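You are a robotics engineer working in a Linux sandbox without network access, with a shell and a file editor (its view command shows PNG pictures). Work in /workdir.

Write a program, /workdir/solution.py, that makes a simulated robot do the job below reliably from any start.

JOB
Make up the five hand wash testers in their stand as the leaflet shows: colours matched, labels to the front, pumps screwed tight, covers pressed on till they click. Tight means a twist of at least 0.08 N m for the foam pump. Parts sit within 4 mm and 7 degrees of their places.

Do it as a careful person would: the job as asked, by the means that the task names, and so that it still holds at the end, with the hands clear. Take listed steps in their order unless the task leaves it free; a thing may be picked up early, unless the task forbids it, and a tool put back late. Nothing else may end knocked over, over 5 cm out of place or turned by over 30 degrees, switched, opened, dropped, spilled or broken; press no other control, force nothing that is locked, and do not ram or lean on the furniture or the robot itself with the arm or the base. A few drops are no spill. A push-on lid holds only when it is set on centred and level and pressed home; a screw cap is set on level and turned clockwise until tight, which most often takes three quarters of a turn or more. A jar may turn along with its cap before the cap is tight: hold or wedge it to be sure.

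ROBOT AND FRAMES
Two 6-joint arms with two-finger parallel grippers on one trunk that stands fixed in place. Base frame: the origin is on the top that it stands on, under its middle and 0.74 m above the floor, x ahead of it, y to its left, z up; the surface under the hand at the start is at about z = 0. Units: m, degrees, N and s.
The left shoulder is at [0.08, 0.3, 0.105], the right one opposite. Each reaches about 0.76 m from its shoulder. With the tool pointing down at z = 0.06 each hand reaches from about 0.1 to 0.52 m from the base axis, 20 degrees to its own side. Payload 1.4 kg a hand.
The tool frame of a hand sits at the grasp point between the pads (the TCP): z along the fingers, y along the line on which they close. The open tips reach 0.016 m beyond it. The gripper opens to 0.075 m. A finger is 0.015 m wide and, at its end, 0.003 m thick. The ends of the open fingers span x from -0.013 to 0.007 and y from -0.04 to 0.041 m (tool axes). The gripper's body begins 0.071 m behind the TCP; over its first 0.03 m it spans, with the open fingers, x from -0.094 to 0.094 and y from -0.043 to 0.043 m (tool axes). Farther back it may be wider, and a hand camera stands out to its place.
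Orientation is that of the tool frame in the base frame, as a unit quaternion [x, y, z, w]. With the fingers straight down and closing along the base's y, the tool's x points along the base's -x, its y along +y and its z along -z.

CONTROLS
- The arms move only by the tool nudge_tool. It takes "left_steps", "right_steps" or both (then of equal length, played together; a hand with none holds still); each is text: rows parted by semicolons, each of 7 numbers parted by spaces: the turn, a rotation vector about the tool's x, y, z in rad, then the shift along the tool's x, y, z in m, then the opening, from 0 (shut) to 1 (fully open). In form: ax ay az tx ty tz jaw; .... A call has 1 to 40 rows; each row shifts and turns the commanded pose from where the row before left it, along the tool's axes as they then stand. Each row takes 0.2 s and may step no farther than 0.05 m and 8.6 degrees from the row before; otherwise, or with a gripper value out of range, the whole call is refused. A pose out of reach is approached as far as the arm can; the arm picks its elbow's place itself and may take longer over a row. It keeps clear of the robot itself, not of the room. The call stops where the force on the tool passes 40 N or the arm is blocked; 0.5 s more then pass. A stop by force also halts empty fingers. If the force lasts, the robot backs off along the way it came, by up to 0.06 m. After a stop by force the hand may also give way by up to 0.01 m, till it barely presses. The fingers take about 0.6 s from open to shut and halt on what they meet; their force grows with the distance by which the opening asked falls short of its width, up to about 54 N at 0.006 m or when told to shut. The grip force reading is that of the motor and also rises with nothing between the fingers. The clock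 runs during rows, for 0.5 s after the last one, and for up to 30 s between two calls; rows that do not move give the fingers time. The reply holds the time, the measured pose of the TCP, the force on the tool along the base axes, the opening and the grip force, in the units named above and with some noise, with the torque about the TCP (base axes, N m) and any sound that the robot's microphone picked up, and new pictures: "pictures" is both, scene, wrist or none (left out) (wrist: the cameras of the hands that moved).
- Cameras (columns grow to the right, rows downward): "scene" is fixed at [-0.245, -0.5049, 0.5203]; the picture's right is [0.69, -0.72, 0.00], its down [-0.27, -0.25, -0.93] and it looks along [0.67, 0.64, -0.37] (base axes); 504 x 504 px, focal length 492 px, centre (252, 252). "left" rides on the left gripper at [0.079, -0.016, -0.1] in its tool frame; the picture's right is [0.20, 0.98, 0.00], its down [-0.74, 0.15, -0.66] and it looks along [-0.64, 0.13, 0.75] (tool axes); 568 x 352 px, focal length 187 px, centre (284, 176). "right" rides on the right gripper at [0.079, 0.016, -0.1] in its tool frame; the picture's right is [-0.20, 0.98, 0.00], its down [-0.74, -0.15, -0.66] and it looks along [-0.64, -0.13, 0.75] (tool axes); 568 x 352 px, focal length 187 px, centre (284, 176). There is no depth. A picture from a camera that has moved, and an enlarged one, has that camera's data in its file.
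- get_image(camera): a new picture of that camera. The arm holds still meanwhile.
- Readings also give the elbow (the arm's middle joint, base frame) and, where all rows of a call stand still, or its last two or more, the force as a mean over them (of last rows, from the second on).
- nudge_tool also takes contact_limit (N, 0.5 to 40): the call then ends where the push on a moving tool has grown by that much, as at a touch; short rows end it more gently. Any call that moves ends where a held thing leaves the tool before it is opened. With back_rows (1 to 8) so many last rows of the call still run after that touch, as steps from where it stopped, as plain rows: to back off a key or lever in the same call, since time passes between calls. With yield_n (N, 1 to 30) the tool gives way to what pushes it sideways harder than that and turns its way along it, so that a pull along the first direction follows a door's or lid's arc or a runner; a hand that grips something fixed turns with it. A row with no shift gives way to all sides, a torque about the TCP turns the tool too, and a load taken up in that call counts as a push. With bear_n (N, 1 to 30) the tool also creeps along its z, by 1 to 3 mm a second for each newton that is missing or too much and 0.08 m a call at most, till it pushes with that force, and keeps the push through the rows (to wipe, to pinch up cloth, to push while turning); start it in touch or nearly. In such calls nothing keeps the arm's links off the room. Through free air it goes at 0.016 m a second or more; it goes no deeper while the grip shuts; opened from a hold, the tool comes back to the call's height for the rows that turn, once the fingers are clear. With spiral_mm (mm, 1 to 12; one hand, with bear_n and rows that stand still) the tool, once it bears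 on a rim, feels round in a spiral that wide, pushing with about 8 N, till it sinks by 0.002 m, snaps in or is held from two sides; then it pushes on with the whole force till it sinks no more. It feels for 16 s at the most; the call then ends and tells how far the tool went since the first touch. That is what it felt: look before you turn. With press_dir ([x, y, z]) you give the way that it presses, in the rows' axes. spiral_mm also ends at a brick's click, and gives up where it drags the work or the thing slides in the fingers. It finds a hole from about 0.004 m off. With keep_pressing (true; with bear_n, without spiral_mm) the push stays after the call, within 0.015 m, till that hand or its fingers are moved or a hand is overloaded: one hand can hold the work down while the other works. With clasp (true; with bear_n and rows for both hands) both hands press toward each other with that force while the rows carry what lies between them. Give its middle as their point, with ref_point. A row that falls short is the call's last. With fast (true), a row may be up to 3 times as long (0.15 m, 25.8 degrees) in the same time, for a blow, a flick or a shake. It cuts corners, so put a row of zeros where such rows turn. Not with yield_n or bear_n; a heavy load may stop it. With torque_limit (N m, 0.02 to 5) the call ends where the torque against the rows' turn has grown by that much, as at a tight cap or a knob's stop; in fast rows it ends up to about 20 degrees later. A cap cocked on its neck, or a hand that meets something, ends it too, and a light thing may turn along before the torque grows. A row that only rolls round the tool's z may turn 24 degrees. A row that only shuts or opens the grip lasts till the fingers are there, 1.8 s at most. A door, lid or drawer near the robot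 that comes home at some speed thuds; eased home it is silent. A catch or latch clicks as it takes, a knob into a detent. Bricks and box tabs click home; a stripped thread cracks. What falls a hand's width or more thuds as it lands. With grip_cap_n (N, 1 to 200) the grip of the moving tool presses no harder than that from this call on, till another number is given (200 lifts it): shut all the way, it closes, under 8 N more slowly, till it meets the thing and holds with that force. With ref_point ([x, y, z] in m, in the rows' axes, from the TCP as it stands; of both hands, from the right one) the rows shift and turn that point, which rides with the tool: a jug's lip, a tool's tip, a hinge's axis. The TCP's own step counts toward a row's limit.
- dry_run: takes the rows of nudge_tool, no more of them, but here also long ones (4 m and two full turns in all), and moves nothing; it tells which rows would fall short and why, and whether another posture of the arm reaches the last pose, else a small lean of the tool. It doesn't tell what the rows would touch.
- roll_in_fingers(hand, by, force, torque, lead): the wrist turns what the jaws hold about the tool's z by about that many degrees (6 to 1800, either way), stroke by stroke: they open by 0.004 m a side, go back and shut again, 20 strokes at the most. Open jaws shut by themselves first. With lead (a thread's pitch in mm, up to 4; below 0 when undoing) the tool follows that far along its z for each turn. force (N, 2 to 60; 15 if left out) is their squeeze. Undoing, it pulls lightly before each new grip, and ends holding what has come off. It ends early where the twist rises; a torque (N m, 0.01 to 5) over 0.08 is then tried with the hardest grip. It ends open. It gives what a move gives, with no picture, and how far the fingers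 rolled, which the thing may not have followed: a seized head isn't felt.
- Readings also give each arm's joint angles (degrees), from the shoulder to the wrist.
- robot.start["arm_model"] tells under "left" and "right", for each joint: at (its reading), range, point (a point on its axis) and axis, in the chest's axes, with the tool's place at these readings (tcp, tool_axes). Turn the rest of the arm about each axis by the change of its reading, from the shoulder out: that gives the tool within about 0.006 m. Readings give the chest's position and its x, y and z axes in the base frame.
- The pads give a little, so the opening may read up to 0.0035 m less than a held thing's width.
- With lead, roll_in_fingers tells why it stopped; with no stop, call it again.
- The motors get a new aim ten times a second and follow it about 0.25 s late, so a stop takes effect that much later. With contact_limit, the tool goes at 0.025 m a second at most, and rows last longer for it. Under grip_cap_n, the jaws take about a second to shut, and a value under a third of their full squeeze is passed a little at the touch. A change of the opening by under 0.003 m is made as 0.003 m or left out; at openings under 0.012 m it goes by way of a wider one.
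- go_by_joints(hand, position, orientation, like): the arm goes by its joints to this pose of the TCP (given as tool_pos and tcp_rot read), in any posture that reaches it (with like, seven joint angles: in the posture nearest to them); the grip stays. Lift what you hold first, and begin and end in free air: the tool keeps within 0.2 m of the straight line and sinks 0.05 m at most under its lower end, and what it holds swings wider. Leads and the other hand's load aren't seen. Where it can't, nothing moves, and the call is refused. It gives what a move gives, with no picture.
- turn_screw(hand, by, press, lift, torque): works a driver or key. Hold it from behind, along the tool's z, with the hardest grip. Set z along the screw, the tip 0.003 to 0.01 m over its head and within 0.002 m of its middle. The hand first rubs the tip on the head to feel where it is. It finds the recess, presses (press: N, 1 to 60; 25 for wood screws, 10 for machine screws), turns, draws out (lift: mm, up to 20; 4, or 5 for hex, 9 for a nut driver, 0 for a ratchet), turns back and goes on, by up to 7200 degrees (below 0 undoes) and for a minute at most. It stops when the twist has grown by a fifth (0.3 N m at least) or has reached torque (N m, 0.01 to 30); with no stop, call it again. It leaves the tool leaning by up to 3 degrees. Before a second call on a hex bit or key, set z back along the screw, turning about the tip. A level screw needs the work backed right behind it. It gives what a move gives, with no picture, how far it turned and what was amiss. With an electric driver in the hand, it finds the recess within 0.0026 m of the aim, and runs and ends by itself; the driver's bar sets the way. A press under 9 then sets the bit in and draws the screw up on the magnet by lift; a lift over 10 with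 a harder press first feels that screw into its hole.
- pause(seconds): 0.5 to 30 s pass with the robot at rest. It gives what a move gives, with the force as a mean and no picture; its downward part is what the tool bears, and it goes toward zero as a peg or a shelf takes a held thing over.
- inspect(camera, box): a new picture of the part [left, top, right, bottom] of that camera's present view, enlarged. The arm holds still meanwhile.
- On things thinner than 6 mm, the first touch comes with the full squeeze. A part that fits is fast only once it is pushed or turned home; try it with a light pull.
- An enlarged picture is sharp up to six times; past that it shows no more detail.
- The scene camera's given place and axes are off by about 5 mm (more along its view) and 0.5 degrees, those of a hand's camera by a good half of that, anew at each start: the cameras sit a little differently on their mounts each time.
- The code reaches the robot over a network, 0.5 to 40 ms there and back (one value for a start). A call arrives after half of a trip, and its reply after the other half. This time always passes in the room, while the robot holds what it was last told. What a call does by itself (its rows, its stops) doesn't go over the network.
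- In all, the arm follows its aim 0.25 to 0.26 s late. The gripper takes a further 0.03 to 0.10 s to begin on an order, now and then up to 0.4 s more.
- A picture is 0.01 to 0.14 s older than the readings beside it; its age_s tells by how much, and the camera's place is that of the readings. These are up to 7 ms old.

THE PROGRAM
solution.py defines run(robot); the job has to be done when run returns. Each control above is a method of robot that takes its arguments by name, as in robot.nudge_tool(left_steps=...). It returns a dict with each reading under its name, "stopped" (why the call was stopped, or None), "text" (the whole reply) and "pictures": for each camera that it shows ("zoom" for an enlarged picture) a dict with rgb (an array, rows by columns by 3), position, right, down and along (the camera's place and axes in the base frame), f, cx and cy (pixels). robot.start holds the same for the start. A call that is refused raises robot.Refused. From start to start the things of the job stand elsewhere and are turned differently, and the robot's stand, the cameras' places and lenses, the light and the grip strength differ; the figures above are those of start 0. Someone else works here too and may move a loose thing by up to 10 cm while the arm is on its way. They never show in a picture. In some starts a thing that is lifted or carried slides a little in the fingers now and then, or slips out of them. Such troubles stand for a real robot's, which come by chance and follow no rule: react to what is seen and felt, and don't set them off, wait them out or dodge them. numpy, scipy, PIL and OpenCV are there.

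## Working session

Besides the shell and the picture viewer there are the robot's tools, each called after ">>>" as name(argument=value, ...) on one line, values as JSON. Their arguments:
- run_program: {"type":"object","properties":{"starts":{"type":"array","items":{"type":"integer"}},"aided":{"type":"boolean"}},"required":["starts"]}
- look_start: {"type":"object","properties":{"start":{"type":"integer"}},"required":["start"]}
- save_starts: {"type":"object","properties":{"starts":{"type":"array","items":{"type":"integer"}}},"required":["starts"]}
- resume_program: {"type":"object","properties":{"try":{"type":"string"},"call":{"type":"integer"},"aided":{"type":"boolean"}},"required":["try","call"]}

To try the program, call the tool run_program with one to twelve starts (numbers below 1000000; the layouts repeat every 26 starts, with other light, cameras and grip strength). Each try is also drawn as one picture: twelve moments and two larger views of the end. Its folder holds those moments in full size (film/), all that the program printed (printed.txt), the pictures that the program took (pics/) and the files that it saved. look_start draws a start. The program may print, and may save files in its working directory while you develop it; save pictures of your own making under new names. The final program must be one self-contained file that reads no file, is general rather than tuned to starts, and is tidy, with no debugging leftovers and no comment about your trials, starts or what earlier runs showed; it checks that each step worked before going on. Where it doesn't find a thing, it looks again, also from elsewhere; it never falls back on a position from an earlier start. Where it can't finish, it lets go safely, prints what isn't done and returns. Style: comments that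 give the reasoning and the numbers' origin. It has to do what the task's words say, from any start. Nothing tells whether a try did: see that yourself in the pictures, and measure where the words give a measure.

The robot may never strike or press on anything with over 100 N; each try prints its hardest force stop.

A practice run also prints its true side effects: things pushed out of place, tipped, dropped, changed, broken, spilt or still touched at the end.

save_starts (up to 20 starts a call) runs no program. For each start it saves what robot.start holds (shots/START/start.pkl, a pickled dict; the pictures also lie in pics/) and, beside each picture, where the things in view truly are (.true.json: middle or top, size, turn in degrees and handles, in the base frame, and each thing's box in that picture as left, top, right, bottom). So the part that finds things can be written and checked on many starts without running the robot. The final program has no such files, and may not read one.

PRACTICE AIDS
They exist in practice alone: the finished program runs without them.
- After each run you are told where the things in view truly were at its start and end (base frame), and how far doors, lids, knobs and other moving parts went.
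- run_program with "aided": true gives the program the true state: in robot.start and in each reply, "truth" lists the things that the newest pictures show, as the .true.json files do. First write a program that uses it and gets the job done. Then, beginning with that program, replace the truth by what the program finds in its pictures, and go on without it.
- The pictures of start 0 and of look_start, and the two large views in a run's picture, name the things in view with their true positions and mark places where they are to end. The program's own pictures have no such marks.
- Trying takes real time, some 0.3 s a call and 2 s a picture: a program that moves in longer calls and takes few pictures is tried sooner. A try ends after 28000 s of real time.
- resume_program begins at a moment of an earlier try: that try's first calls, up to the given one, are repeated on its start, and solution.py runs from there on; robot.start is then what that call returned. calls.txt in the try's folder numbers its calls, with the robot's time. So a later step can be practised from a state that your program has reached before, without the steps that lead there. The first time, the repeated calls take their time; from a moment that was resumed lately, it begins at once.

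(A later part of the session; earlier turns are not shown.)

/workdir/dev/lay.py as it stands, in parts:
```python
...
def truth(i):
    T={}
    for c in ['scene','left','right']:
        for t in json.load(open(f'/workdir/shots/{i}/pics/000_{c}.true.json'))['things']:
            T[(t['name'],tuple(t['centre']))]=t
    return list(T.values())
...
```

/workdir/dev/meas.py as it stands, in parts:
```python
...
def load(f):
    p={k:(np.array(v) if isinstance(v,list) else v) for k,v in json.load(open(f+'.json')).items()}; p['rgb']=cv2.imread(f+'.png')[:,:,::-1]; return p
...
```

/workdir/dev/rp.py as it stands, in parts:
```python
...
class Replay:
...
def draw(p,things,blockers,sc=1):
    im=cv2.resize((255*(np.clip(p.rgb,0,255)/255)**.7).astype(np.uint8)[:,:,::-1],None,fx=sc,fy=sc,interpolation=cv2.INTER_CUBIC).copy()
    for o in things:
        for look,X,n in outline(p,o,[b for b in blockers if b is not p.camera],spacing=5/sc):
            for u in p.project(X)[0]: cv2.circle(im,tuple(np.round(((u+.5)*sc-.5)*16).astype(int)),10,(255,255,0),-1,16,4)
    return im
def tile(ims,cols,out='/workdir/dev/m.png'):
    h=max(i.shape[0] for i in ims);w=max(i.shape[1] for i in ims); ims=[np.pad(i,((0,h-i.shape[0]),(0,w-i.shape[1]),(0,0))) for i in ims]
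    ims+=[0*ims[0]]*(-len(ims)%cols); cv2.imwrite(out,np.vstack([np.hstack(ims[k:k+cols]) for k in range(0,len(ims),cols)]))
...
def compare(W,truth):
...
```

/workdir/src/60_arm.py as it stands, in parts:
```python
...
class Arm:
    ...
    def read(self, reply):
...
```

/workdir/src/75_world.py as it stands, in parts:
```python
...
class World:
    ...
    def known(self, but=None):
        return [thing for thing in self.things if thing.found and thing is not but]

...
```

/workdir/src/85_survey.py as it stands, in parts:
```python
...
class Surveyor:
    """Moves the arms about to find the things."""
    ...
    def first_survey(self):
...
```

```bash
cd /workdir && cat src/60_arm.py src/70_search.py
```

```text
# ---------------------------------------------------------------- an arm

# Measured on the arms, shoulder to wrist: the joints' springs (N m / rad), how far friction leaves each
# short of its aim, and the play between its motor, which is read, and its link.
STIFFNESS = np.array([80.0, 80.0, 80.0, 10.0, 10.0, 10.0])
DEADBAND = np.array([0.25, 0.55, 0.57, 0.6, 0.4, 0.42]) * DEG
PLAY = np.array([0.15, 0.05, 0.04, 0.04, 0.12, 0.09]) * DEG
# How far the readings are off for good, and how far that wanders with the posture.
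OFFSET = np.array([0.8, 0.8, 0.8, 3.5, 3.5, 3.5]) * DEG
SLACK = np.array([0.1, 0.1, 0.1, 0.18, 0.18, 0.18]) * DEG
ROW_SHIFT, ROW_TURN = 0.03, 6.5 * DEG    # a row may take 0.05 m and 8.6 degrees; the rest is for the lead


class Stopped(Trouble):
    """The robot ended a move early."""


class Arm:
    """One arm. The poses it is given and tells are true ones, as far as the filter knows them.

    Its state in the filter: six joint offsets, six slacks that fade as it moves, and a shift.
    """

    def __init__(self, robot, side, belief, lens_frame):
        self.robot, self.side, self.belief = robot, side, belief
        self.chain = Chain(robot.start["arm_model"][side], np.array(robot.start["chest position"]))
        self.state, self.q, self.play = np.zeros(15), self.chain.at.copy(), np.zeros(6)
        self.lead = DEADBAND.copy()
        self.opening, self.held = FULL_OPENING, None
        belief.admit(self, np.r_[OFFSET, SLACK, [3 * MM] * 3])
        self.fingers = [Thing(finger_shape(s), parent=self) for s in (1, -1)]
        self.limbs = [self.limb(k) for k in (1, 2, 3)]
        self.read(robot.start)
        self.aim, self.aim_known = self.q, False
        self.lens = belief.admit(Thing(LENS, inverse(self.frame) @ lens_frame, self), [2.5 * MM] * 3 + [0.3 * DEG] * 3)
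        self.body = self.fingers + self.limbs + [self.lens, Thing(HAND, np.eye(4), self)]

    def limb(self, k):
        """The link after joint k as a rod, 45 mm in radius."""
        a, b = self.chain.points[k:k + 2]
        limb = Thing(Shape([turned(None, (-40, 45), (size(b - a) / MM + 40, 45))]))
        across = np.cross(UP, unit(b - a))
        limb.link, limb.home = k, pose(a, rot(unit(across) * math.acos(unit(b - a)[2])))
        return limb

    # ---- where it is

    def adjust(self, state, step):
        self.state = state + step
        self.offsets = self.state[:6] + self.state[6:12]
        self.angles = self.q + self.offsets - PLAY * self.play
        # Whatever the offsets, the hand starts within millimetres of where it is read.
        at_start = self.chain.forward(self.chain.at + self.state[:6])[:3, 3]
        self.shift = self.state[12:] + self.chain.home[:3, 3] - at_start
        self.frame, self.rates = shifted(self.chain.forward(self.angles), self.shift), None

    def motion(self, n):
        if self.rates is None:
            screws = self.chain.screws(self.angles, -self.shift)
            at_start = self.chain.screws(self.chain.at + self.state[:6], self.chain.home[:3, 3])
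            self.rates = np.hstack([screws - np.eye(6, 3) @ at_start[:3], screws, np.eye(6, 3)])
        M = np.zeros((6, n))
        M[:, self.slot] = self.rates
        return M

    def read(self, reply):
        self.reply = reply
        # The angles come rounded to 0.1 degrees; the pose, good to 0.1 mm, sharpens them.
        q = np.radians(self.reading("joint angles"))[REAL_JOINTS]
        told = pose(self.reading("tool_pos"), from_quaternion(self.reading("tcp_rot")))
        weight = 1 / np.array([0.1 * MM] * 3 + [0.06 * DEG] * 3)
        J = self.chain.screws(q, told[:3, 3]) * weight[:, None]
        q += np.linalg.solve(J.T @ J + np.eye(6) / (0.04 * DEG) ** 2, J.T @ (weight * gap(self.chain.forward(q), told)))
        turn, self.q = q - self.q, q
        self.play = np.clip(self.play + turn / (0.25 * DEG), -1, 1)
        keep = 0.98 * np.exp(-np.abs(turn).sum() / (40 * DEG) - np.minimum(np.abs(turn) / (3 * DEG), 0.1))
        slack, P = np.arange(6, 12) + self.slot.start, self.belief.P
        P[slack, :] *= keep[:, None]
        P[:, slack] *= keep
        P[slack, slack] += SLACK ** 2 * (1 - keep ** 2)
        P[slack - 6, slack - 6] += (SLACK / 4) ** 2 * (1 - keep ** 2)
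        self.adjust(self.state * np.r_[np.ones(6), keep, np.ones(3)], 0)
        self.width = self.reading("width")
        for finger, side in zip(self.fingers, (1, -1)):
            finger.state = pose((0, side * self.width / 2, 0))
        links = self.chain.links(self.angles)
        for limb in self.limbs:
            limb.state = shifted(links[limb.link] @ limb.home, self.shift)

    def reading(self, name):
        return self.reply[f"{self.side}_{name}"]

    def solve(self, T):
        """The readings at which the hand truly has these poses."""
        return self.chain.solve(shifted(T, -self.shift)) - self.offsets

    def forward(self, q):
        return shifted(self.chain.forward(q + self.offsets), self.shift)

    def balls(self, q, opening):
        """Balls that fill hand and forearm, for an array of readings and openings: (poses, balls, 4)."""
        hand = np.tile(HAND_BALLS[:, :4], (len(q), 1, 1))
        hand[..., 1] += HAND_BALLS[:, 4] * np.reshape(opening, (-1, 1)) / 2
        hand[:, -1, :3] += self.lens.state[:3, 3]
        links = shifted(self.chain.links(q + self.offsets), self.shift)
        p = self.chain.points
        arm = [carried(links[:, k], np.r_[point, 0.045][None])
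               for k, point in ((2, p[2]), (2, (p[2] + p[3]) / 2), (2, p[3]), (3, p[4]))]
        return np.concatenate([carried(links[:, 5] @ self.chain.home, hand)] + arm, 1)

    # ---- how it moves

    def send(self, aims, **options):
        """Plays one row for each set of joint aims."""
        for first in range(0, len(aims), 40):
            poses = self.chain.forward(np.vstack([self.aim, aims[first:first + 40]]))
            steps = np.linalg.inv(poses[:-1]) @ poses[1:]
            rows = "; ".join(" ".join(f"{v:.6f}" for v in (*rotvec(D[:3, :3]), *D[:3, 3], self.opening / FULL_OPENING))
                             for D in steps)
            self.read(self.robot.nudge_tool(**{f"{self.side}_steps": rows}, **options))
            self.aim = aims[first:first + 40][-1]
            if self.reply["stopped"]:
                self.aim, self.aim_known = self.q, False
                raise Stopped(f"the {self.side} arm stopped: {self.reply['stopped']}")

    def learn_aim(self):
        """Rows count from the last aim, which is not told. A move by joints to where it is sets it."""
        if not self.aim_known:
            here, T = self.q, self.chain.forward(self.q)
            try:
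                self.read(self.robot.go_by_joints(hand=self.side, position=T[:3, 3].tolist(),
                                                  orientation=to_quaternion(T[:3, :3]).tolist()))
                self.aim, self.aim_known = here, True
            except self.robot.Refused:
                self.aim = here

    def rows(self, path, pace):
        """A path through joint readings, cut into rows of even speed."""
        fine = np.vstack([np.linspace(a, b, 8, endpoint=False) for a, b in zip(path, path[1:])] + [path[-1]])
        poses = self.chain.forward(fine)
        shift = np.linalg.norm(np.diff(poses[:, :3, 3], axis=0), axis=1) / ROW_SHIFT
        turn = np.linalg.norm(np.diff(poses[:, :3, :3], axis=0), axis=(1, 2)) / math.sqrt(2) / ROW_TURN
        run = np.r_[0, np.cumsum(np.maximum(shift, turn))] / pace
        marks = np.linspace(0, run[-1], math.ceil(run[-1] + 1e-6) + 1)
        return np.array([np.interp(marks, run, joint) for joint in fine.T]).T

    def follow(self, path, pace=1.0, free=True):
        """Runs along joint readings, each aim leading by the joint's deadband, and rests without strain.

        In free air, what the joints then miss by corrects their leads.
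        """
        rows = self.rows(np.vstack([self.q, path]), pace)
        if self.chain.room(rows[1:]).min() < -1 * DEG:
            raise Trouble(f"a pose is out of the {self.side} arm's reach")
        way = np.clip(np.diff(rows, axis=0) / (0.1 * DEG), -1, 1)
        aims = rows[1:] + way * self.lead
        self.send(np.clip(np.vstack([aims, aims[-1], aims[-1], rows[-1]]), self.chain.low, self.chain.high))
        if free:
            self.lead = np.clip(self.lead + 0.1 * np.trunc(way[-1]) * (rows[-1] - self.q), DEADBAND / 3, DEADBAND * 2.5)

    def line(self, goal, pace=1.0, free=True):
        """Goes straight to a pose."""
        step = gap(self.frame, goal)
        shares = np.linspace(0, 1, 2 + int(size(step[:3]) / (10 * MM) + size(step[3:]) / (4 * DEG)))[1:]
        path = self.solve(np.array([moved(self.frame, step * share) for share in shares]))
        if np.isnan(path).any():
            raise Trouble(f"a pose is out of the {self.side} arm's reach")
        # A motor has to cross its play before the link follows.
        way = np.clip((path[-1] + self.offsets - self.angles) / (0.1 * DEG), -1, 1)
        self.follow(path + PLAY * np.where(np.abs(way) == 1, way, self.play), pace, free)

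    def settle(self, goal, tolerance, point=(0, 0, 0)):
        """Corrects until a point (tool frame) is within the tolerance of where the goal puts it."""
        for _ in range(5):
            miss = size(place(goal, point) - place(self.frame, point)) + 0.02 * size(gap(self.frame, goal)[3:])
            if miss < tolerance:
                break
            self.line(goal)

    def jaws(self, opening, force=None):
        """Opens or shuts at rest; the fingers need about a second."""
        self.opening = opening
        self.send(np.tile(self.aim, (5, 1)), **({"grip_cap_n": force} if force else {}))
# ---------------------------------------------------------------- finding things

TOP = np.stack(np.meshgrid(np.arange(0.02, 0.74, 0.006), np.arange(-0.5, 0.62, 0.006), [0.0]), -1).reshape(-1, 3)
COMPASS = ring(0, 1000, n=3)[:, :2]


def paint_of(thing):
    return thing.colour or "wood"


def look_up(image, pixels):
    """The image's values at the pixels; not a number outside it."""
    x, y = np.round(pixels).astype(int).T
    inside = (x >= 0) & (y >= 0) & (x < image.shape[1]) & (y < image.shape[0])
    return np.where(inside, image[y * inside, x * inside], np.nan).T


def unexplained(picture, look, known):
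    """Where the picture shows a paint that none of the known things accounts for."""
    share = picture.share(look).copy()
    for thing in known:
        if paint_of(thing) == look:
            for solid in thing.shape.solids:
                pixels, depth = picture.project(place(thing.frame, solid.coarse))
                if depth.min() > 0.015:
                    hull = cv2.convexHull(np.round(pixels).astype(np.int32))
                    cv2.fillConvexPoly(share, hull, 0)
                    cv2.polylines(share, [hull], True, 0, 3)
    return share


def outline_score(picture, share, shape, frames, tolerance):
    """For each frame: along how much of the painted outline there is paint just inside and none outside."""
    corners = np.vstack([s.coarse for s in shape.solids if s.look in ("own", "wood")])
    corners = corners[ConvexHull(corners).vertices]
    pixels, depth = picture.project(corners @ frames[:, :3, :3].transpose(0, 2, 1) + frames[:, None, :3, 3])
    ends = np.take_along_axis(pixels, (pixels @ COMPASS.T).argmax(1)[..., None], 1)
    sides = np.roll(ends, -1, 1) - ends
    length = np.linalg.norm(sides, axis=2) + 1e-6
    out = sides[..., ::-1] * (1, -1) / length[..., None]
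    out *= np.maximum(tolerance * picture.f / np.maximum(depth.mean(1), 0.03), 2)[:, None, None]
    score = 0
    for part in (1 / 6, 1 / 2, 5 / 6):
        middle = np.clip(ends + part * sides, -1e4, 1e4)
        score = score + np.nan_to_num(look_up(share, middle - out) * (1 - look_up(share, middle + out))) / 3
    return (score * length).sum(1) / length.sum(1) * (depth.min(1) > 0.015)


def guesses(thing, postures, pictures, known, tolerance, count=3):
    """The likeliest places on the top for a thing in one of the postures (frames over the origin)."""
    shares = [unexplained(picture, paint_of(thing), known) for picture in pictures]
    painted = next(s for s in thing.shape.solids if s.look in ("own", "wood"))
    heart = TOP + place(postures[0], painted.centre)[2] * UP
    votes = 0
    for picture, share in zip(pictures, shares):
        pixels, depth = picture.project(heart)
        # Closing the gaps keeps labels and holes from outvoting the paint round them.
        filled = cv2.morphologyEx(cv2.blur(share, (3, 3)), cv2.MORPH_CLOSE, np.ones((15, 15)))
        votes = votes + np.nan_to_num(look_up(filled, np.clip(pixels, -1e4, 1e4))) * (depth > 0.015)
    cells = np.argsort(-votes)[:min(1500, 16000 // len(postures))]
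    cells = TOP[cells[votes[cells] > 0.5]]
    if not len(cells):
        return []
    centred = shifted(postures, -(postures @ np.r_[painted.centre, 1])[:, :3] * (1, 1, 0))
    frames = shifted(np.broadcast_to(centred, (len(cells),) + centred.shape), cells[:, None]).reshape(-1, 4, 4)
    score = sum(outline_score(p, share, thing.shape, frames, tolerance) ** 2 for p, share in zip(pictures, shares))
    best = []
    while len(best) < count and score.max() > 0.1:
        best.append(frames[score.argmax()])
        alike = np.abs((frames[:, :3, :3] * best[-1][:3, :3]).sum(1)).min(1) > 0.85
        score[alike & (np.linalg.norm(frames[:, :3, 3] - best[-1][:3, 3], axis=1) < 0.02)] = 0
    return best


def coarse_correction(belief, picture, things):
    """A first guess for a camera that may be degrees off: the best of many draws from the belief."""
    n = len(belief.P)
    values, vectors = np.linalg.eigh(belief.P)
    draws = np.random.default_rng(0).normal(size=(4000, n)) * np.sqrt(np.maximum(values, 0)) @ vectors.T
    lens, score = picture.follow_camera(n), 0
    for thing in things:
        twists = draws @ (thing.motion(n) - lens).T
        frames = np.tile(thing.frame, (len(draws), 1, 1))
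        frames[:, :3] += np.cross(twists[:, 3:, None], thing.frame[None, :3], axis=1)
        frames[:, :3, 3] += twists[:, :3]
        score = score + outline_score(picture, picture.share(paint_of(thing)), thing.shape, frames, 8 * MM) * thing.shape.radius
    return draws[np.argmax(score)]
```

```bash
cd /workdir && cat src/75_world.py src/80_plan.py src/85_survey.py
```

```text
# ---------------------------------------------------------------- the work top as seen

TURN_ABOUT = standing(0, 0, 0, math.pi)


def patch(xs, y, zs):
    return np.array([(x, y, z) for x in xs for z in zs]) * MM


class World:
    """The robot, the things of the job, and all looking at them."""

    def __init__(self, robot):
        self.robot, self.belief = robot, Belief()
        first = robot.start["pictures"]
        self.balance = {name: grey_balance(data["rgb"]) for name, data in first.items()}
        lenses = {name: Picture(data, None, 1).frame for name, data in first.items()}
        self.camera = self.belief.admit(Thing(None, lenses["scene"]), [5 * MM, 5 * MM, 8 * MM] + [0.5 * DEG] * 3)
        self.arms = [Arm(robot, side, self.belief, lenses[side]) for side in ("left", "right")]
        self.stand, self.rack = Thing(STAND, np.eye(4), name="stand"), Thing(RACK, np.eye(4), name="rack")
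        self.stand.facing = 0.0
        self.bottles, self.pumps, self.covers = ({c: Part(kind, c) for c in COLOURS} for kind in (BOTTLES, PUMPS, COVERS))
        self.parts = [*self.bottles.values(), *self.pumps.values(), *self.covers.values()]
        self.things = [self.belief.admit(thing, np.zeros(6)) for thing in [self.stand, self.rack] + self.parts]

    def known(self, but=None):
        return [thing for thing in self.things if thing.found and thing is not but]

    def blockers(self):
        return self.known() + [thing for arm in self.arms for thing in arm.body]

    def lay(self, thing, frame, shift_mm, turn_deg):
        """Takes a thing to rest by itself at about this place. Only a pump can rest at various slants."""
        self.belief.put(thing, frame)
        self.belief.doubt(thing, (shift_mm, shift_mm, 0.2), (0.15, 0.15, turn_deg))
        if thing.shape is PUMP:
            slant = (1, 1, 0) if thing.upright else (0, 7, 0)
            self.belief.doubt(thing, (0.5, 0.5, 0.5), slant, thing.frame @ pose(thing.kind.grip))
        thing.found = True

    # ---- pictures

    def shoot(self, arm=None, focus=None):
        """A picture from a hand or from the scene camera; with a focus, enlarged to just hold these points."""
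        name, camera = (arm.side, arm.lens) if arm else ("scene", self.camera)
        if focus is None:
            data = self.robot.get_image(camera=name)["pictures"][name]
        else:
            whole = Picture(self.robot.start["pictures"][name], camera, 1)
            whole.frame = camera.frame
            pixels = np.clip(whole.project(focus)[0], 0, whole.extent)
            half = whole.extent / 2 * np.clip(1.15 * (np.ptp(pixels, axis=0) / whole.extent).max(), 1 / 6, 0.9)
            middle = np.clip((pixels.max(0) + pixels.min(0)) / 2, half, whole.extent - half)
            box = np.round(np.r_[middle - half, middle + half]).astype(int).tolist()
            data = self.robot.inspect(camera=name, box=box)["pictures"]["zoom"]
        return self.develop(data, name, camera)

    def develop(self, data, name, camera):
        picture = Picture(data, camera, self.balance[name])
        picture.frame, picture.replies = camera.frame, [arm.reply for arm in self.arms]
        return picture

    def recall(self, picture):
        """Sets the arms, in the belief, as they stood for an earlier picture."""
        for arm, reply in zip(self.arms, picture.replies):
            if reply is not arm.reply:
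                arm.read(reply)
        picture.frame = picture.camera.frame

    def fit(self, picture, things=None):
        """Corrects the belief by a picture and tells how well each thing's outline was met.

        If little fits, the camera may be far off and is searched for first; if that fails too, the
        picture is not used.
        """
        things = self.known() if things is None else things
        saved = self.belief.save()
        for search in (False, True):
            start = coarse_correction(self.belief, picture, things) if search else None
            support = self.belief.fit([picture], things, self.blockers(), start)
            if share_met(sum(support.values(), np.zeros(2))) > 0.4:
                self.read_faces(picture)
                return support
            self.belief.restore(saved)
        picture.frame = picture.camera.frame
        return {thing: counts * (1, 0) for thing, counts in support.items()}

    def read_faces(self, picture):
        """Weighs up which side has the stand's tags and which side of each bottle has its label."""
        for thing in [self.stand, *self.bottles.values()]:
            if thing.found:
                for sign, frame in ((1, thing.frame), (-1, thing.frame @ TURN_ABOUT)):
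                    thing.facing += sign * self.front_sign(picture, thing, frame)
                if thing.facing < 0:
                    self.turn_about(thing)

    def front_sign(self, picture, thing, frame):
        """Above 0 if the -y face, with the thing at frame, looks like a front; below 0 if it looks plain."""
        eye = picture.frame[:3, 3]
        if unit(eye - place(frame, thing.shape.middle + (0, thing.shape.low[1], 0))) @ frame[:3, 1] > -0.2:
            return 0.0

        def seen(points, look):
            points = place(frame, points)
            pixels, depth = picture.project(points)
            free = picture.shows(pixels, depth) & ~hidden(eye, points, [b for b in self.blockers() if b not in (thing, picture.camera)])
            return look_up(picture.share(look), pixels[free])

        if thing is self.stand:
            tags = [patch(x / MM + np.arange(-20, 21, 8), -34.8, (11, 23)) for x in POCKET_X.values()]
            painted = sum(seen(tag, colour).sum() for tag, colour in zip(tags, COLOURS))
            return (painted - seen(np.vstack(tags), "wood").sum()) / 30
        # Paint above and below the label shows that nothing unknown hides the face.
        border, label = (seen(patch(range(-14, 15, 7), -15.3, zs), thing.colour) for zs in ((22, 68), (36, 44, 52, 60)))
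        return (1 - 2 * label).sum() / 20 if len(border) >= 3 and border.mean() > 0.6 else 0.0

    def turn_about(self, thing):
        """Swaps a thing's front and back in the belief; its outline, and what rides on it, stay put."""
        for rider in self.things:
            if rider.parent is thing:
                rider.state = TURN_ABOUT @ rider.state
        thing.state, thing.facing = thing.state @ TURN_ABOUT, -thing.facing
        signs = np.array([-1, -1, 1, -1, -1, 1])
        self.belief.P[thing.slot, :] *= signs[:, None]
        self.belief.P[:, thing.slot] *= signs

    # ---- searching

    def try_places(self, thing, frames, pictures, shift_mm=5, turn_deg=8):
        """Fits the thing from each of the frames. Returns the best share of its outline met, and where."""
        saved, was_found, best = self.belief.save(), thing.found, (0.0, None)
        for frame in frames:
            self.lay(thing, frame, shift_mm, turn_deg)
            share = share_met(self.belief.fit(pictures, [thing], self.blockers())[thing])
            best = max(best, (share, thing.frame), key=lambda pair: pair[0])
            self.belief.restore(saved)
        thing.found = was_found
        return best

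    def find(self, part, pictures, every_way=False):
        """Searches the whole top for a part, the proper way up first."""
        pictures, best = [picture.still() for picture in pictures], (0.0, None)
        for k, rest in enumerate(part.kind.rests):
            if best[0] < 0.65 and (k == 0 or every_way or part.kind is PUMPS):
                postures = yaws(rest, 15) if k else rest[None] if part.kind.round else yaws(rest, 20, 180)
                frames = guesses(part, postures, pictures, self.known(but=part), 5 * MM)
                best = max(best, self.try_places(part, frames, pictures), key=lambda pair: pair[0])
        if best[0] > 0.4:
            self.lay(part, best[1], 2.5, 4)
            part.facing = 0.0
        return best[0] > 0.4

    def find_stand(self, pictures):
        """Finds the stand in the picture that shows it best. That may be from a camera still degrees off."""
        self.stand.found, saved, best = False, self.belief.save(), (0.0, None, None)
        for picture in pictures:
            self.recall(picture)
            before = self.belief.save()
            for frame in guesses(self.stand, yaws(np.eye(4), 6, 180), [picture], [], 10 * MM, count=2):
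                self.lay(self.stand, frame, 20, 6)
                counts = self.belief.fit([picture], [self.stand], self.blockers())[self.stand]
                best = max(best, (share_met(counts, 100), self.belief.save(), picture), key=lambda triple: triple[0])
                self.belief.restore(before)
                picture.frame = picture.camera.frame
        self.stand.found = best[0] > 0.4
        if self.stand.found:
            self.recall(best[2])
            self.stand.facing = 0.0
        self.belief.restore(best[1] if self.stand.found else saved)

    def find_rack(self, pictures):
        """The rack lies along the pumps that hang in it; any of its five holes may be empty."""
        spots = np.array([p.frame[:3, 3] for p in self.pumps.values() if p.found and p.upright and p.parent is None])
        if len(spots) >= 2:
            spots *= (1, 1, 0)
            along = np.linalg.svd(spots - spots.mean(0))[2][0]
            centres = [spots[0] + along * k * RACK_PITCH for k in range(-2, 3)]
            frames = [standing(*c, math.atan2(along[1], along[0])) for c in centres
                      if np.abs((spots - c) @ along).max() < 2.5 * RACK_PITCH]
            share, frame = self.try_places(self.rack, frames, [picture.still() for picture in pictures], 3, 1.5)
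            if share > 0.25:
                self.lay(self.rack, frame, 2, 1)


def share_met(counts, discount=15):
    """The share of an outline that was met by edges; a short outline counts for less."""
    return counts[1] / (counts[0] + discount)
# ---------------------------------------------------------------- planning

FAR = 0.03    # clearances over this make no difference
POLE = Thing(Shape([turned(None, (0, 55), (90, 55)), turned(None, (90, 40), (600, 40))]), np.eye(4))
ARM_BASE = Shape([block(None, (-45, 40), (-105, 105), (0, 22)), turned(None, (0, 52), (150, 52))])


def clearances(balls, things):
    """For each set of balls (sets, balls, 4): how near it comes to the top and to each thing."""
    points, radius = balls[..., :3].reshape(-1, 3), balls[..., 3].ravel()
    low, high = points.min(0) - radius.max() - FAR, points.max(0) + radius.max() + FAR
    columns = [(points[:, 2] - radius).reshape(len(balls), -1).min(1)]
    for thing in things:
        least, middle = np.full(len(points), FAR), place(thing.frame, thing.shape.middle)
        if size(middle - np.clip(middle, low, high)) < thing.shape.radius:
            local = place(inverse(thing.frame), points)
            near = np.flatnonzero(np.maximum(thing.shape.low - local, local - thing.shape.high).max(1) < FAR + radius)
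            for solid in thing.shape.solids:
                least[near] = np.minimum(least[near], solid.distance(local[near]) - radius[near])
        columns.append(least.reshape(len(balls), -1).min(1))
    return np.minimum(np.array(columns).T, FAR)


def crowding(clearance, wanted):
    return ((np.maximum(wanted - clearance, 0) / wanted) ** 2).sum(-1)


def eased(arm, T, most_deg=60):
    """The readings for a pose, leant outward as little as the wrist's range demands; None if that fails."""
    outward = unit((T[:3, 3] - arm.chain.points[0]) * (1, 1, 0))
    q = arm.solve(np.array([moved(T, np.r_[0, 0, 0, np.cross(outward, UP) * a * DEG]) for a in range(0, most_deg + 1, 3)]))
    good = arm.chain.room(q) > 3 * DEG
    return q[good.argmax()] if good.any() else None


class Planner:
    """Chooses arms, grasps and ways that are in reach and keep clear of things."""

    def __init__(self, world):
        self.world = world
        self.fixed = [POLE] + [Thing(ARM_BASE, pose(arm.chain.points[0] * (1, 1, 0))) for arm in world.arms]
        self.surroundings = []

    def fence_in(self):
        """Presumes a wall, the leaflet and other goods just beyond the things of the job.

        They are not searched for, so the hand keeps out of these spaces as far as the job lets it.
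        """
        world = self.world
        spots = np.array([thing.frame[:3, 3] for thing in world.known()]) / MM
        wall = max(spots[:, 1].max() + 50, 420)
        self.surroundings = [Thing(Shape([block(None, (-300, 900), (wall, wall + 200), (0, 900))]), np.eye(4))]
        if world.rack.found:
            corners = place(world.rack.frame, RACK.corners) / MM
            foot, right = corners[:, 0].max() + 15, corners[:, 1].min() - 15
            left = min([wall] + [y - 35 for x, y, _ in spots if x > foot and y > 200])
            foot = max([foot] + [x + 20 for x, y, _ in spots if right < y < left])
            board = Shape([block(None, (0, 200), (-700, left), (0, 450))])
            self.surroundings += [Thing(board, pose((foot * MM, 0, 0), rot((0, 25 * DEG, 0)))),
                                  Thing(Shape([block(None, (270, 700), (-700, right), (0, 85))]), np.eye(4)),
                                  Thing(Shape([block(None, (150, 700), (-700, -470), (0, 450))]), np.eye(4))]

    def obstacles(self, but):
        return [thing for thing in self.world.known() if thing not in but] + self.fixed

    def rate(self, arm, tools, offsets, opening, but):
        """The cost of working at each tool pose; infinite where it can't be done.

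        offsets: functions that give the other poses which the hand passes through there.
        """
        cost, opening = np.full(len(tools), np.inf), np.broadcast_to(opening, len(tools))
        # Things rest on level ground, so the pads close level, and from above.
        chosen = np.flatnonzero((np.abs(tools[:, 2, 1]) < 0.13) & (tools[:, 2, 2] < -0.25))
        q = np.array([arm.solve(offset(tools[chosen])) for offset in offsets])
        room = arm.chain.room(q).min(0)
        chosen, q, room = chosen[room > 2.5 * DEG], q[:, room > 2.5 * DEG], room[room > 2.5 * DEG]
        if len(chosen):
            balls = np.concatenate([arm.balls(each, opening[chosen]) for each in q], 1)
            hard, soft = clearances(balls, self.obstacles(but)), clearances(balls, self.surroundings)[:, 1:]
            tilt = np.arccos(-tools[chosen, 2, 2])
            cost[chosen] = (np.where(hard.min(1) > 0.5 * MM, 3 * crowding(hard, 12 * MM), np.inf) + crowding(soft, 12 * MM)
                            + crowding(room[:, None], 12 * DEG) + (tilt / (45 * DEG)) ** 2)
        return cost

    def route(self, arm, goal):
        """Readings that lead to the goal readings: straight, or over two raised corners."""
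        ends = arm.forward(np.array([arm.q, goal]))
        ways = [[goal]]
        for height in (0.13, 0.17, 0.21, 0.25, 0.3):
            corners = [eased(arm, shifted(T, UP * max(height - T[2, 3], 0))) if height > T[2, 3] else q
                       for T, q in zip(ends, (arm.q, goal))]
            if all(corner is not None for corner in corners):
                ways.append(corners + [goal])
                # Drawn in toward the shoulder half way, the hand passes inside what stands far out.
                T = arm.forward(sum(corners) / 2)
                inner = eased(arm, shifted(T, (arm.chain.points[0] - T[:3, 3]) * (0.25, 0.25, 0)))
                if inner is not None:
                    ways.append([corners[0], inner, corners[1], goal])
        other = next(a for a in self.world.arms if a is not arm)
        things = self.obstacles([arm.held]) + other.body
        best = (np.inf, None, None)
        for way in ways:
            q = arm.rows(np.array([arm.q] + way), 0.4)
            balls, lean = arm.balls(q, arm.width), 0
            if arm.held:
                frames = arm.forward(q) @ arm.held.state
                balls = np.concatenate([balls, carried(frames, np.c_[arm.held.shape.corners, 0 * arm.held.shape.corners[:, 0]])], 1)
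                lean = np.arccos(np.clip(frames[:, 2, 2], -1, 1)).max() * (arm.held.kind is BOTTLES)
            hard, soft = clearances(balls, things), clearances(balls, self.surroundings)[:, 1:]
            # No way can be clearer than its own ends.
            deepest = (hard - np.minimum(np.minimum(hard[0], hard[-1]), 0)).min()
            cost = (3 * crowding(hard, 0.025).sum() + crowding(soft, 0.025).sum() / 2 + 0.1 * len(q)
                    + (lean / (20 * DEG)) ** 2 + 1e4 * max(-deepest, 0) / FAR)
            best = min(best, (cost, deepest, way), key=lambda triple: triple[0])
        if best[1] < -3 * MM:
            raise Trouble(f"the {arm.side} arm has no clear way")
        return best[2]
# ---------------------------------------------------------------- looking round

# Left hand's x, y, z, heading and tilt; mirrored for the right. They lie above all the parts, see the whole
# top between them, and turn the wrist enough to tell its joints' offsets apart.
LOOKOUTS = [(0.24, 0.24, 0.23, 0, 0), (0.35, 0.27, 0.3, -120, -30), (0.3, 0.03, 0.28, 40, -30), (0.2, 0.03, 0.3, 0, -20)]
PARKED = (0.21, 0.30, 0.30, 0, 40)


def lookout(arm, x, y, z, heading, tilt):
    sign = 1 if arm.side == "left" else -1
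    return eased(arm, tool_pose((x, sign * y, z), sign * heading * DEG, tilt * DEG))


class Surveyor:
    """Moves the arms about to find the things."""

    def __init__(self, robot):
        self.world = World(robot)
        self.planner = Planner(self.world)
        self.belief, self.arms = self.world.belief, self.world.arms

    def travel(self, arm, q):
        for other in self.arms:
            if other is not arm:
                self.park(other)
        arm.learn_aim()
        arm.follow(self.planner.route(arm, q))

    def park(self, arm):
        q = lookout(arm, *PARKED)
        if np.abs(q - arm.q).max() > 25 * DEG:
            arm.learn_aim()
            arm.follow(self.planner.route(arm, q))

    def first_survey(self):
        world = self.world
        first = world.robot.start["pictures"]
        pictures = [world.develop(first["scene"], "scene", world.camera)]
        for arm in self.arms:
            # The fingers' outline tells where the camera sits on the hand.
            pictures.append(world.develop(first[arm.side], arm.side, arm.lens))
            self.belief.fit(pictures[-1:], arm.fingers, [])
        for arm in self.arms:
            arm.learn_aim()
            arm.follow([eased(arm, shifted(arm.frame, (-0.02, 0, 0.09))), lookout(arm, *PARKED)])
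        for arm in self.arms:
            for view in LOOKOUTS:
                self.travel(arm, lookout(arm, *view))
                pictures.append(world.shoot(arm))
        pictures.append(world.shoot())
        world.find_stand(pictures[3:])
        for searching in (False, True, True, False):
            stills = []
            for picture in pictures:
                world.recall(picture)
                world.fit(picture)
                stills.append(picture.still())
            for part in world.parts:
                if searching and not part.found:
                    world.find(part, stills)
            if searching and not world.rack.found:
                world.find_rack(stills)
        self.planner.fence_in()
        return stills
```

```bash
cd /workdir && cat dev/log.py dev/x4.py dev/rp.py dev/r1.py dev/lay.py dev/mm.py dev/build.py; ls runs | tail -20; ls start0 start0/pics; python3 -c "
import json;print(json.dumps(json.load(open('shots/0/pics/000_scene.true.json')))[:2500])"
```

```text
import pickle,time
class Logged:
    """practice only: records every call"""
    def __init__(s,robot):
        s.r=robot; s.start=robot.start; s.Refused=robot.Refused; s.calls=[]; s.truth=robot.start.get('truth'); s.t=0
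    def __getattr__(s,name):
        def call(**kw):
            if name=='nudge_tool': kw.setdefault('pictures','none')
            try: r=getattr(s.r,name)(**kw)
            except s.Refused as e: s.calls.append((name,kw,str(e))); raise
            s.t=r.get('time',s.t)
            if r.get('truth'): s.truth=r['truth']
            q=dict(r); q['pictures']={c:{k:v for k,v in p.items() if k!='rgb'} for c,p in r.get('pictures',{}).items()}
            s.calls.append((name,kw,q)); return r
        return call
    def dump(s): pickle.dump((s.start,s.calls),open('log.pkl','wb'))
def run(robot):
    robot=Logged(robot)
    class Done(Exception): pass
    def stop(*a): raise Done()
    try:
        S=Surveyor(robot); S.world.find_stand=stop; S.first_survey()
    except Done: pass
    finally: robot.dump()
# offline replay helpers
import pickle,sys,glob,time,os
for f in sorted(glob.glob('/workdir/src/*.py')): exec(compile(open(f).read(),f,'exec'))
np.set_printoptions(precision=2,suppress=True,linewidth=170)
class End(Exception): pass
class Replay:
    class Refused(Exception): pass
    def __init__(s,d):
        s.d=d; s.start,s.calls=pickle.load(open(d+'/log.pkl','rb'))[:2]; s.k=0; F=iter(sorted((f for f in glob.glob(d+'/pics/*.png') if '/000_' not in f),key=lambda f:int(f.split('/')[-1].split('_')[0])))
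        s.files={k+1:{c:next(F) for c in sorted(r['pictures'])} for k,(n,kw,r) in enumerate(s.calls) if not isinstance(r,str)}; s.truth=s.start.get('truth'); s.t=0
    def __getattr__(s,name):
        def call(**kw):
            while s.k<len(s.calls) and s.calls[s.k][0]!=name: print('   (skip',s.k+1,s.calls[s.k][0],'wanted',name,')'); s.k+=1
            if s.k>=len(s.calls): raise End()
            n,k0,r=s.calls[s.k]; s.k+=1
            if isinstance(r,str): raise s.Refused(r)
            r=dict(r); s.t=r.get('time',s.t); s.truth=r.get('truth') or s.truth
            r['pictures']={c:dict(p,rgb=cv2.imread(s.files[s.k][c])[:,:,::-1]) for c,p in r['pictures'].items()}
            return r
        return call
def draw(p,things,blockers,sc=1):
    im=cv2.resize((255*(np.clip(p.rgb,0,255)/255)**.7).astype(np.uint8)[:,:,::-1],None,fx=sc,fy=sc,interpolation=cv2.INTER_CUBIC).copy()
    for o in things:
        for look,X,n in outline(p,o,[b for b in blockers if b is not p.camera],spacing=5/sc):
            for u in p.project(X)[0]: cv2.circle(im,tuple(np.round(((u+.5)*sc-.5)*16).astype(int)),10,(255,255,0),-1,16,4)
    return im
def tile(ims,cols,out='/workdir/dev/m.png'):
    h=max(i.shape[0] for i in ims);w=max(i.shape[1] for i in ims); ims=[np.pad(i,((0,h-i.shape[0]),(0,w-i.shape[1]),(0,0))) for i in ims]
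    ims+=[0*ims[0]]*(-len(ims)%cols); cv2.imwrite(out,np.vstack([np.hstack(ims[k:k+cols]) for k in range(0,len(ims),cols)]))
NAMES={'bottle':'tester bottle','pump':'foam pump','cover':'pump cover','stand':'tester stand'}
def compare(W,truth):
    # errors after the best planar alignment
    rows=[]
    for t in W.known():
        nm=NAMES.get(t.name.split()[-1]); c=place(t.frame,t.shape.middle); T=[x for x in truth if x['name']==nm]
        if T: x=min(T,key=lambda x:size(x['centre']-c)); rows.append((t,c,np.array(x['centre']),x))
    if len(rows)<3: return 'too few'
    A=np.array([r[1] for r in rows]);B=np.array([r[2] for r in rows]); w=np.ones(len(A))
    for it in range(6):
        x=np.linalg.lstsq(np.vstack([np.c_[w,0*w,-A[:,1]*w],np.c_[0*w,w,A[:,0]*w]]),np.r_[(B-A)[:,0]*w,(B-A)[:,1]*w],rcond=None)[0]
        e=B-A-np.c_[x[0]-x[2]*A[:,1],x[1]+x[2]*A[:,0],0*w]; d=np.linalg.norm(e,axis=1)/MM; w=1/(1+(d/3)**2)
    bad=[f'{r[0].name}:{dd:.0f}mm' for r,dd in zip(rows,d) if dd>4]
    bad+=[f'{r[0].name}:yaw{wrap(yaw_of(r[0].frame)+x[2]-r[3]["yaw"]*DEG)/DEG:.0f}' for r in rows if r[0].shape in(BOTTLE,STAND) and abs(wrap(yaw_of(r[0].frame)+x[2]-r[3]['yaw']*DEG))>4*DEG]
    return f'gauge {x[0]/MM:.0f},{x[1]/MM:.0f},{x[2]/DEG:.1f} median {np.median(d):.1f} bad {bad} missing {[t.name for t in W.things if not t.found]}'
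exec(open('/workdir/dev/rp.py').read())
from lay import truth
ims=[]
for d in sys.argv[1:]:
    R=Replay(d); S=Surveyor(R); W=S.world; t=time.time(); st=S.first_survey()
    print(d,'%.0fs'%(time.time()-t),compare(W,truth(int(d.split('start')[1])%26)))
    ims+=[draw(p,W.known(),W.known()) for p in st]
if len(sys.argv)==2: tile(ims,3)
import json,glob,numpy as np
def truth(i):
    T={}
    for c in ['scene','left','right']:
        for t in json.load(open(f'/workdir/shots/{i}/pics/000_{c}.true.json'))['things']:
            T[(t['name'],tuple(t['centre']))]=t
    return list(T.values())
if __name__=='__main__':
  for i in range(28):
    T=truth(i)
    print('--',i)
    for n in sorted(set(t['name'] for t in T)):
        print('  ',n,' '.join(f"({t['centre'][0]:.3f},{t['centre'][1]:.3f},{t['centre'][2]:.3f},{t['yaw']:.0f}{',T%d'%t['tilt'] if t['tilt'] else ''})" for t in T if t['name']==n), set(tuple(t['size']) for t in T if t['name']==n))
import sys,cv2,numpy as np
# usage: mm.py out cols scale files...
out=sys.argv[1]; cols=int(sys.argv[2]); sc=float(sys.argv[3]); fs=sys.argv[4:]
ims=[cv2.imread(f) for f in fs]
ims=[cv2.resize(i,None,fx=sc,fy=sc,interpolation=cv2.INTER_AREA if sc<1 else cv2.INTER_CUBIC) for i in ims]
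for i,f in zip(ims,fs): cv2.putText(i,f.split('/')[-1][:-4],(3,12),0,0.45,(0,255,255),1)
H=max(i.shape[0] for i in ims);W=max(i.shape[1] for i in ims)
rows=(len(ims)+cols-1)//cols
M=np.zeros((H*rows,W*cols,3),np.uint8)
for k,i in enumerate(ims): M[k//cols*H:k//cols*H+i.shape[0],k%cols*W:k%cols*W+i.shape[1]]=i
cv2.imwrite(out,M)
# python3 dev/build.py [extra files...]: src/*.py (+ dev files for practice) -> solution.py
import glob,sys
parts=[open(f).read().strip('\n') for f in sorted(glob.glob('/workdir/src/*.py'))+sys.argv[1:]]
open('/workdir/solution.py','w').write('\n\n\n'.join(parts)+'\n')
002_start1
004_start6
005_start5
006_start3
006_start6
006_start9
007_start0
008_start0
009_start8
010_start3
011_start3
012_start3
013_start0
013_start23
013_start6
014_start0
014_start13
014_start23
014_start25
014_start6
start0:
pics

start0/pics:
000_left.json
000_left.png
000_right.json
000_right.png
000_scene.json
000_scene.png
{"time_s": 0.0, "things": [{"name": "tester stand", "centre": [0.286, 0.166, 0.017], "size": [0.39, 0.07, 0.034], "yaw": -97.0, "tilt": 0, "foot_top_z": [0.0, 0.034], "box": [128, 287, 267, 394]}, {"name": "tester bottle", "centre": [0.444, 0.204, 0.044], "size": [0.046, 0.032, 0.087], "yaw": -13.0, "tilt": 0, "foot_top_z": [0.0, 0.087], "box": [221, 270, 245, 312]}, {"name": "tester bottle", "centre": [0.251, 0.459, 0.044], "size": [0.046, 0.032, 0.087], "yaw": 131.0, "tilt": 0, "foot_top_z": [0.0, 0.087], "box": [82, 262, 108, 301]}, {"name": "tester bottle", "centre": [0.442, 0.346, 0.044], "size": [0.046, 0.032, 0.087], "yaw": 136.0, "tilt": 0, "foot_top_z": [0.0, 0.087], "box": [181, 254, 202, 291]}, {"name": "tester bottle", "centre": [0.46, 0.452, 0.044], "size": [0.046, 0.032, 0.087], "yaw": 71.0, "tilt": 0, "foot_top_z": [0.0, 0.087], "box": [162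, 241, 180, 278]}, {"name": "tester bottle", "centre": [0.529, 0.442, 0.044], "size": [0.046, 0.032, 0.087], "yaw": -170.0, "tilt": 0, "foot_top_z": [0.0, 0.087], "box": [184, 236, 204, 267]}, {"name": "foam pump", "centre": [0.425, 0.03, 0.065], "size": [0.033, 0.033, 0.102], "yaw": -98.0, "tilt": 0, "foot_top_z": [0.014, 0.116], "box": [279, 286, 297, 334]}, {"name": "pump cover", "centre": [0.381, 0.318, 0.017], "size": [0.032, 0.031, 0.034], "yaw": 85.0, "tilt": 0, "foot_top_z": [0.0, 0.034], "box": [172, 284, 186, 303]}, {"name": "foam pump", "centre": [0.405, -0.119, 0.065], "size": [0.033, 0.033, 0.102], "yaw": -48.0, "tilt": 0, "foot_top_z": [0.014, 0.116]}, {"name": "pump cover", "centre": [0.429, 0.264, 0.017], "size": [0.032, 0.031, 0.034], "yaw": 111.0, "tilt": 0, "foot_top_z": [0.0, 0.034], "box": [203, 285, 217, 304]}, {"name": "foam pump", "centre": [0.432, 0.079, 0.065], "size": [0.033, 0.033, 0.102], "yaw": 2.0, "tilt": 0, "foot_top_z": [0.014, 0.116], "box": [263, 277, 280, 324]}, {"name": "pump cover", "centre": [0.396, 0.422, 0.017], "size": [0.032, 0.031, 0.034], "yaw": 76.0, "tilt": 0, "foot_top_z": [0.0, 0.034], "box": [151, 270, 164, 288]}, {"name": "foam pump", "centre": [0.418, -0.02, 0.065], "size": [0.033, 0.033, 0.102], "yaw": 52.0, "tilt": 0, "foot_top_z": [0.014, 0.116], "box": [297, 295, 315, 345]}, {"name": "pump cover", "centre": [0.416, 0.145, 0.017], "size": [0.032, 0.031, 0.034], "yaw": 96.0, "tilt": 0, "foot_top_z": [0.0, 0.034], "box": [235, 304, 250, 325]}, {"name": "foam pump", "centre": [0.411, -0.069, 0.065], "size": [0.033, 0.033, 0.102], "yaw": 102.0, "tilt": 0,
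```

View /workdir/start0/pics/000_scene.png

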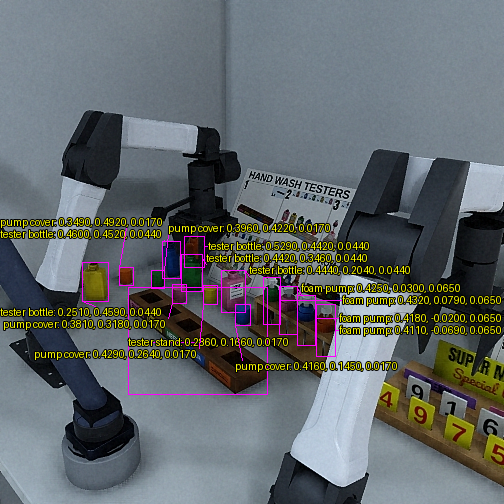

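```bash
cd /workdir && cat > dev/p1.py <<'E'
import cProfile,pstats,sys
exec(open('/workdir/dev/rp.py').read())
from lay import truth
d=sys.argv[1]
R=Replay(d); S=Surveyor(R); W=S.world
pr=cProfile.Profile(); pr.enable(); st=S.first_survey(); pr.disable()
print(compare(W,truth(int(d.split('start')[1])%26)))
pstats.Stats(pr).sort_stats('cumtime').print_stats(28)
tile([draw(p,W.known(),W.known()) for p in st],3)
E
python3 dev/p1.py runs/014_start0 2>&1 | cut -c1-150 | tail -42; nproc; python3 -c "
import numpy; numpy.show_config()" | grep -i -E "name|thread" | head; env | grep -i thread
```

```text
gauge -1,-1,0.0 median 1.2 bad ['pink pump:250mm', 'yellow pump:6mm'] missing ['orange bottle', 'pink cover']
         12936321 function calls (12936132 primitive calls) in 25.154 seconds

   Ordered by: cumulative time
   List reduced from 382 to 28 due to restriction <28>

   ncalls  tottime  percall  cumtime  percall filename:lineno(function)
        1    0.002    0.002   25.155   25.155 /workdir/src/85_survey.py:35(first_survey)
       17    0.001    0.000   16.728    0.984 /workdir/src/75_world.py:140(find)
      136    0.601    0.004   15.225    0.112 /workdir/src/50_belief.py:75(fit)
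     4712    0.096    0.000    9.335    0.002 /workdir/src/50_belief.py:124(__init__)
       30    0.042    0.001    8.880    0.296 /workdir/src/70_search.py:49(guesses)
     4712    0.238    0.000    8.794    0.002 /workdir/src/30_picture.py:141(outline)
     8078    0.036    0.000    8.649    0.001 {built-in method builtins.sum}
       22    0.002    0.000    8.580    0.390 /workdir/src/75_world.py:129(try_places)
      291    0.055    0.000    8.290    0.028 /workdir/src/70_search.py:66(<genexpr>)
      265    2.424    0.009    8.272    0.031 /workdir/src/70_search.py:32(outline_score)
       48    0.002    0.000    6.152    0.128 /workdir/src/75_world.py:70(fit)
     9994    1.481    0.000    4.251    0.000 /workdir/src/30_picture.py:168(hidden)
    51205    2.298    0.000    2.298    0.000 /workdir/src/30_picture.py:61(project)
     3345    0.034    0.000    2.114    0.001 /workdir/src/50_belief.py:141(search)
     7931    0.573    0.000    2.001    0.000 /workdir/src/30_picture.py:78(find_edges)
    87927    1.584    0.000    1.982    0.000 /workdir/src/20_shapes.py:28(hides)
    12320    0.543    0.000    1.863    0.000 /workdir/src/30_picture.py:110(along_loop)
    16293    1.606    0.000    1.606    0.000 {method 'argmax' of 'numpy.ndarray' objects}
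     9672    0.196    0.000    1.474    0.000 /workdir/src/30_picture.py:131(outline_loop)
   592088    1.440    0.000    1.440    0.000 {method 'reduce' of 'numpy.ufunc' objects}
     4348    0.157    0.000    1.384    0.000 /workdir/src/40_chain.py:39(links)
        1    0.001    0.001    1.354    1.354 /workdir/src/75_world.py:153(find_stand)
    26412    0.215    0.000    1.241    0.000 /workdir/src/40_chain.py:6(turns)
     2123    0.958    0.000    1.119    0.001 /workdir/src/70_search.py:11(look_up)
     3477    0.007    0.000    1.112    0.000 /workdir/src/40_chain.py:49(forward)


2
      "name": "gcc",
      "name": "cython",
      "name": "gcc",
      "name": "scipy-openblas",
      "openblas configuration": "OpenBLAS 0.3.30  USE64BITINT DYNAMIC_ARCH NO_AFFINITY Haswell MAX_THREADS=64",
      "name": "scipy-openblas",
      "openblas configuration": "OpenBLAS 0.3.30  USE64BITINT DYNAMIC_ARCH NO_AFFINITY Haswell MAX_THREADS=64",
numpy/__config__.py:155: UserWarning: Install `pyyaml` for better output
  warnings.warn("Install `pyyaml` for better output", stacklevel=1)
```

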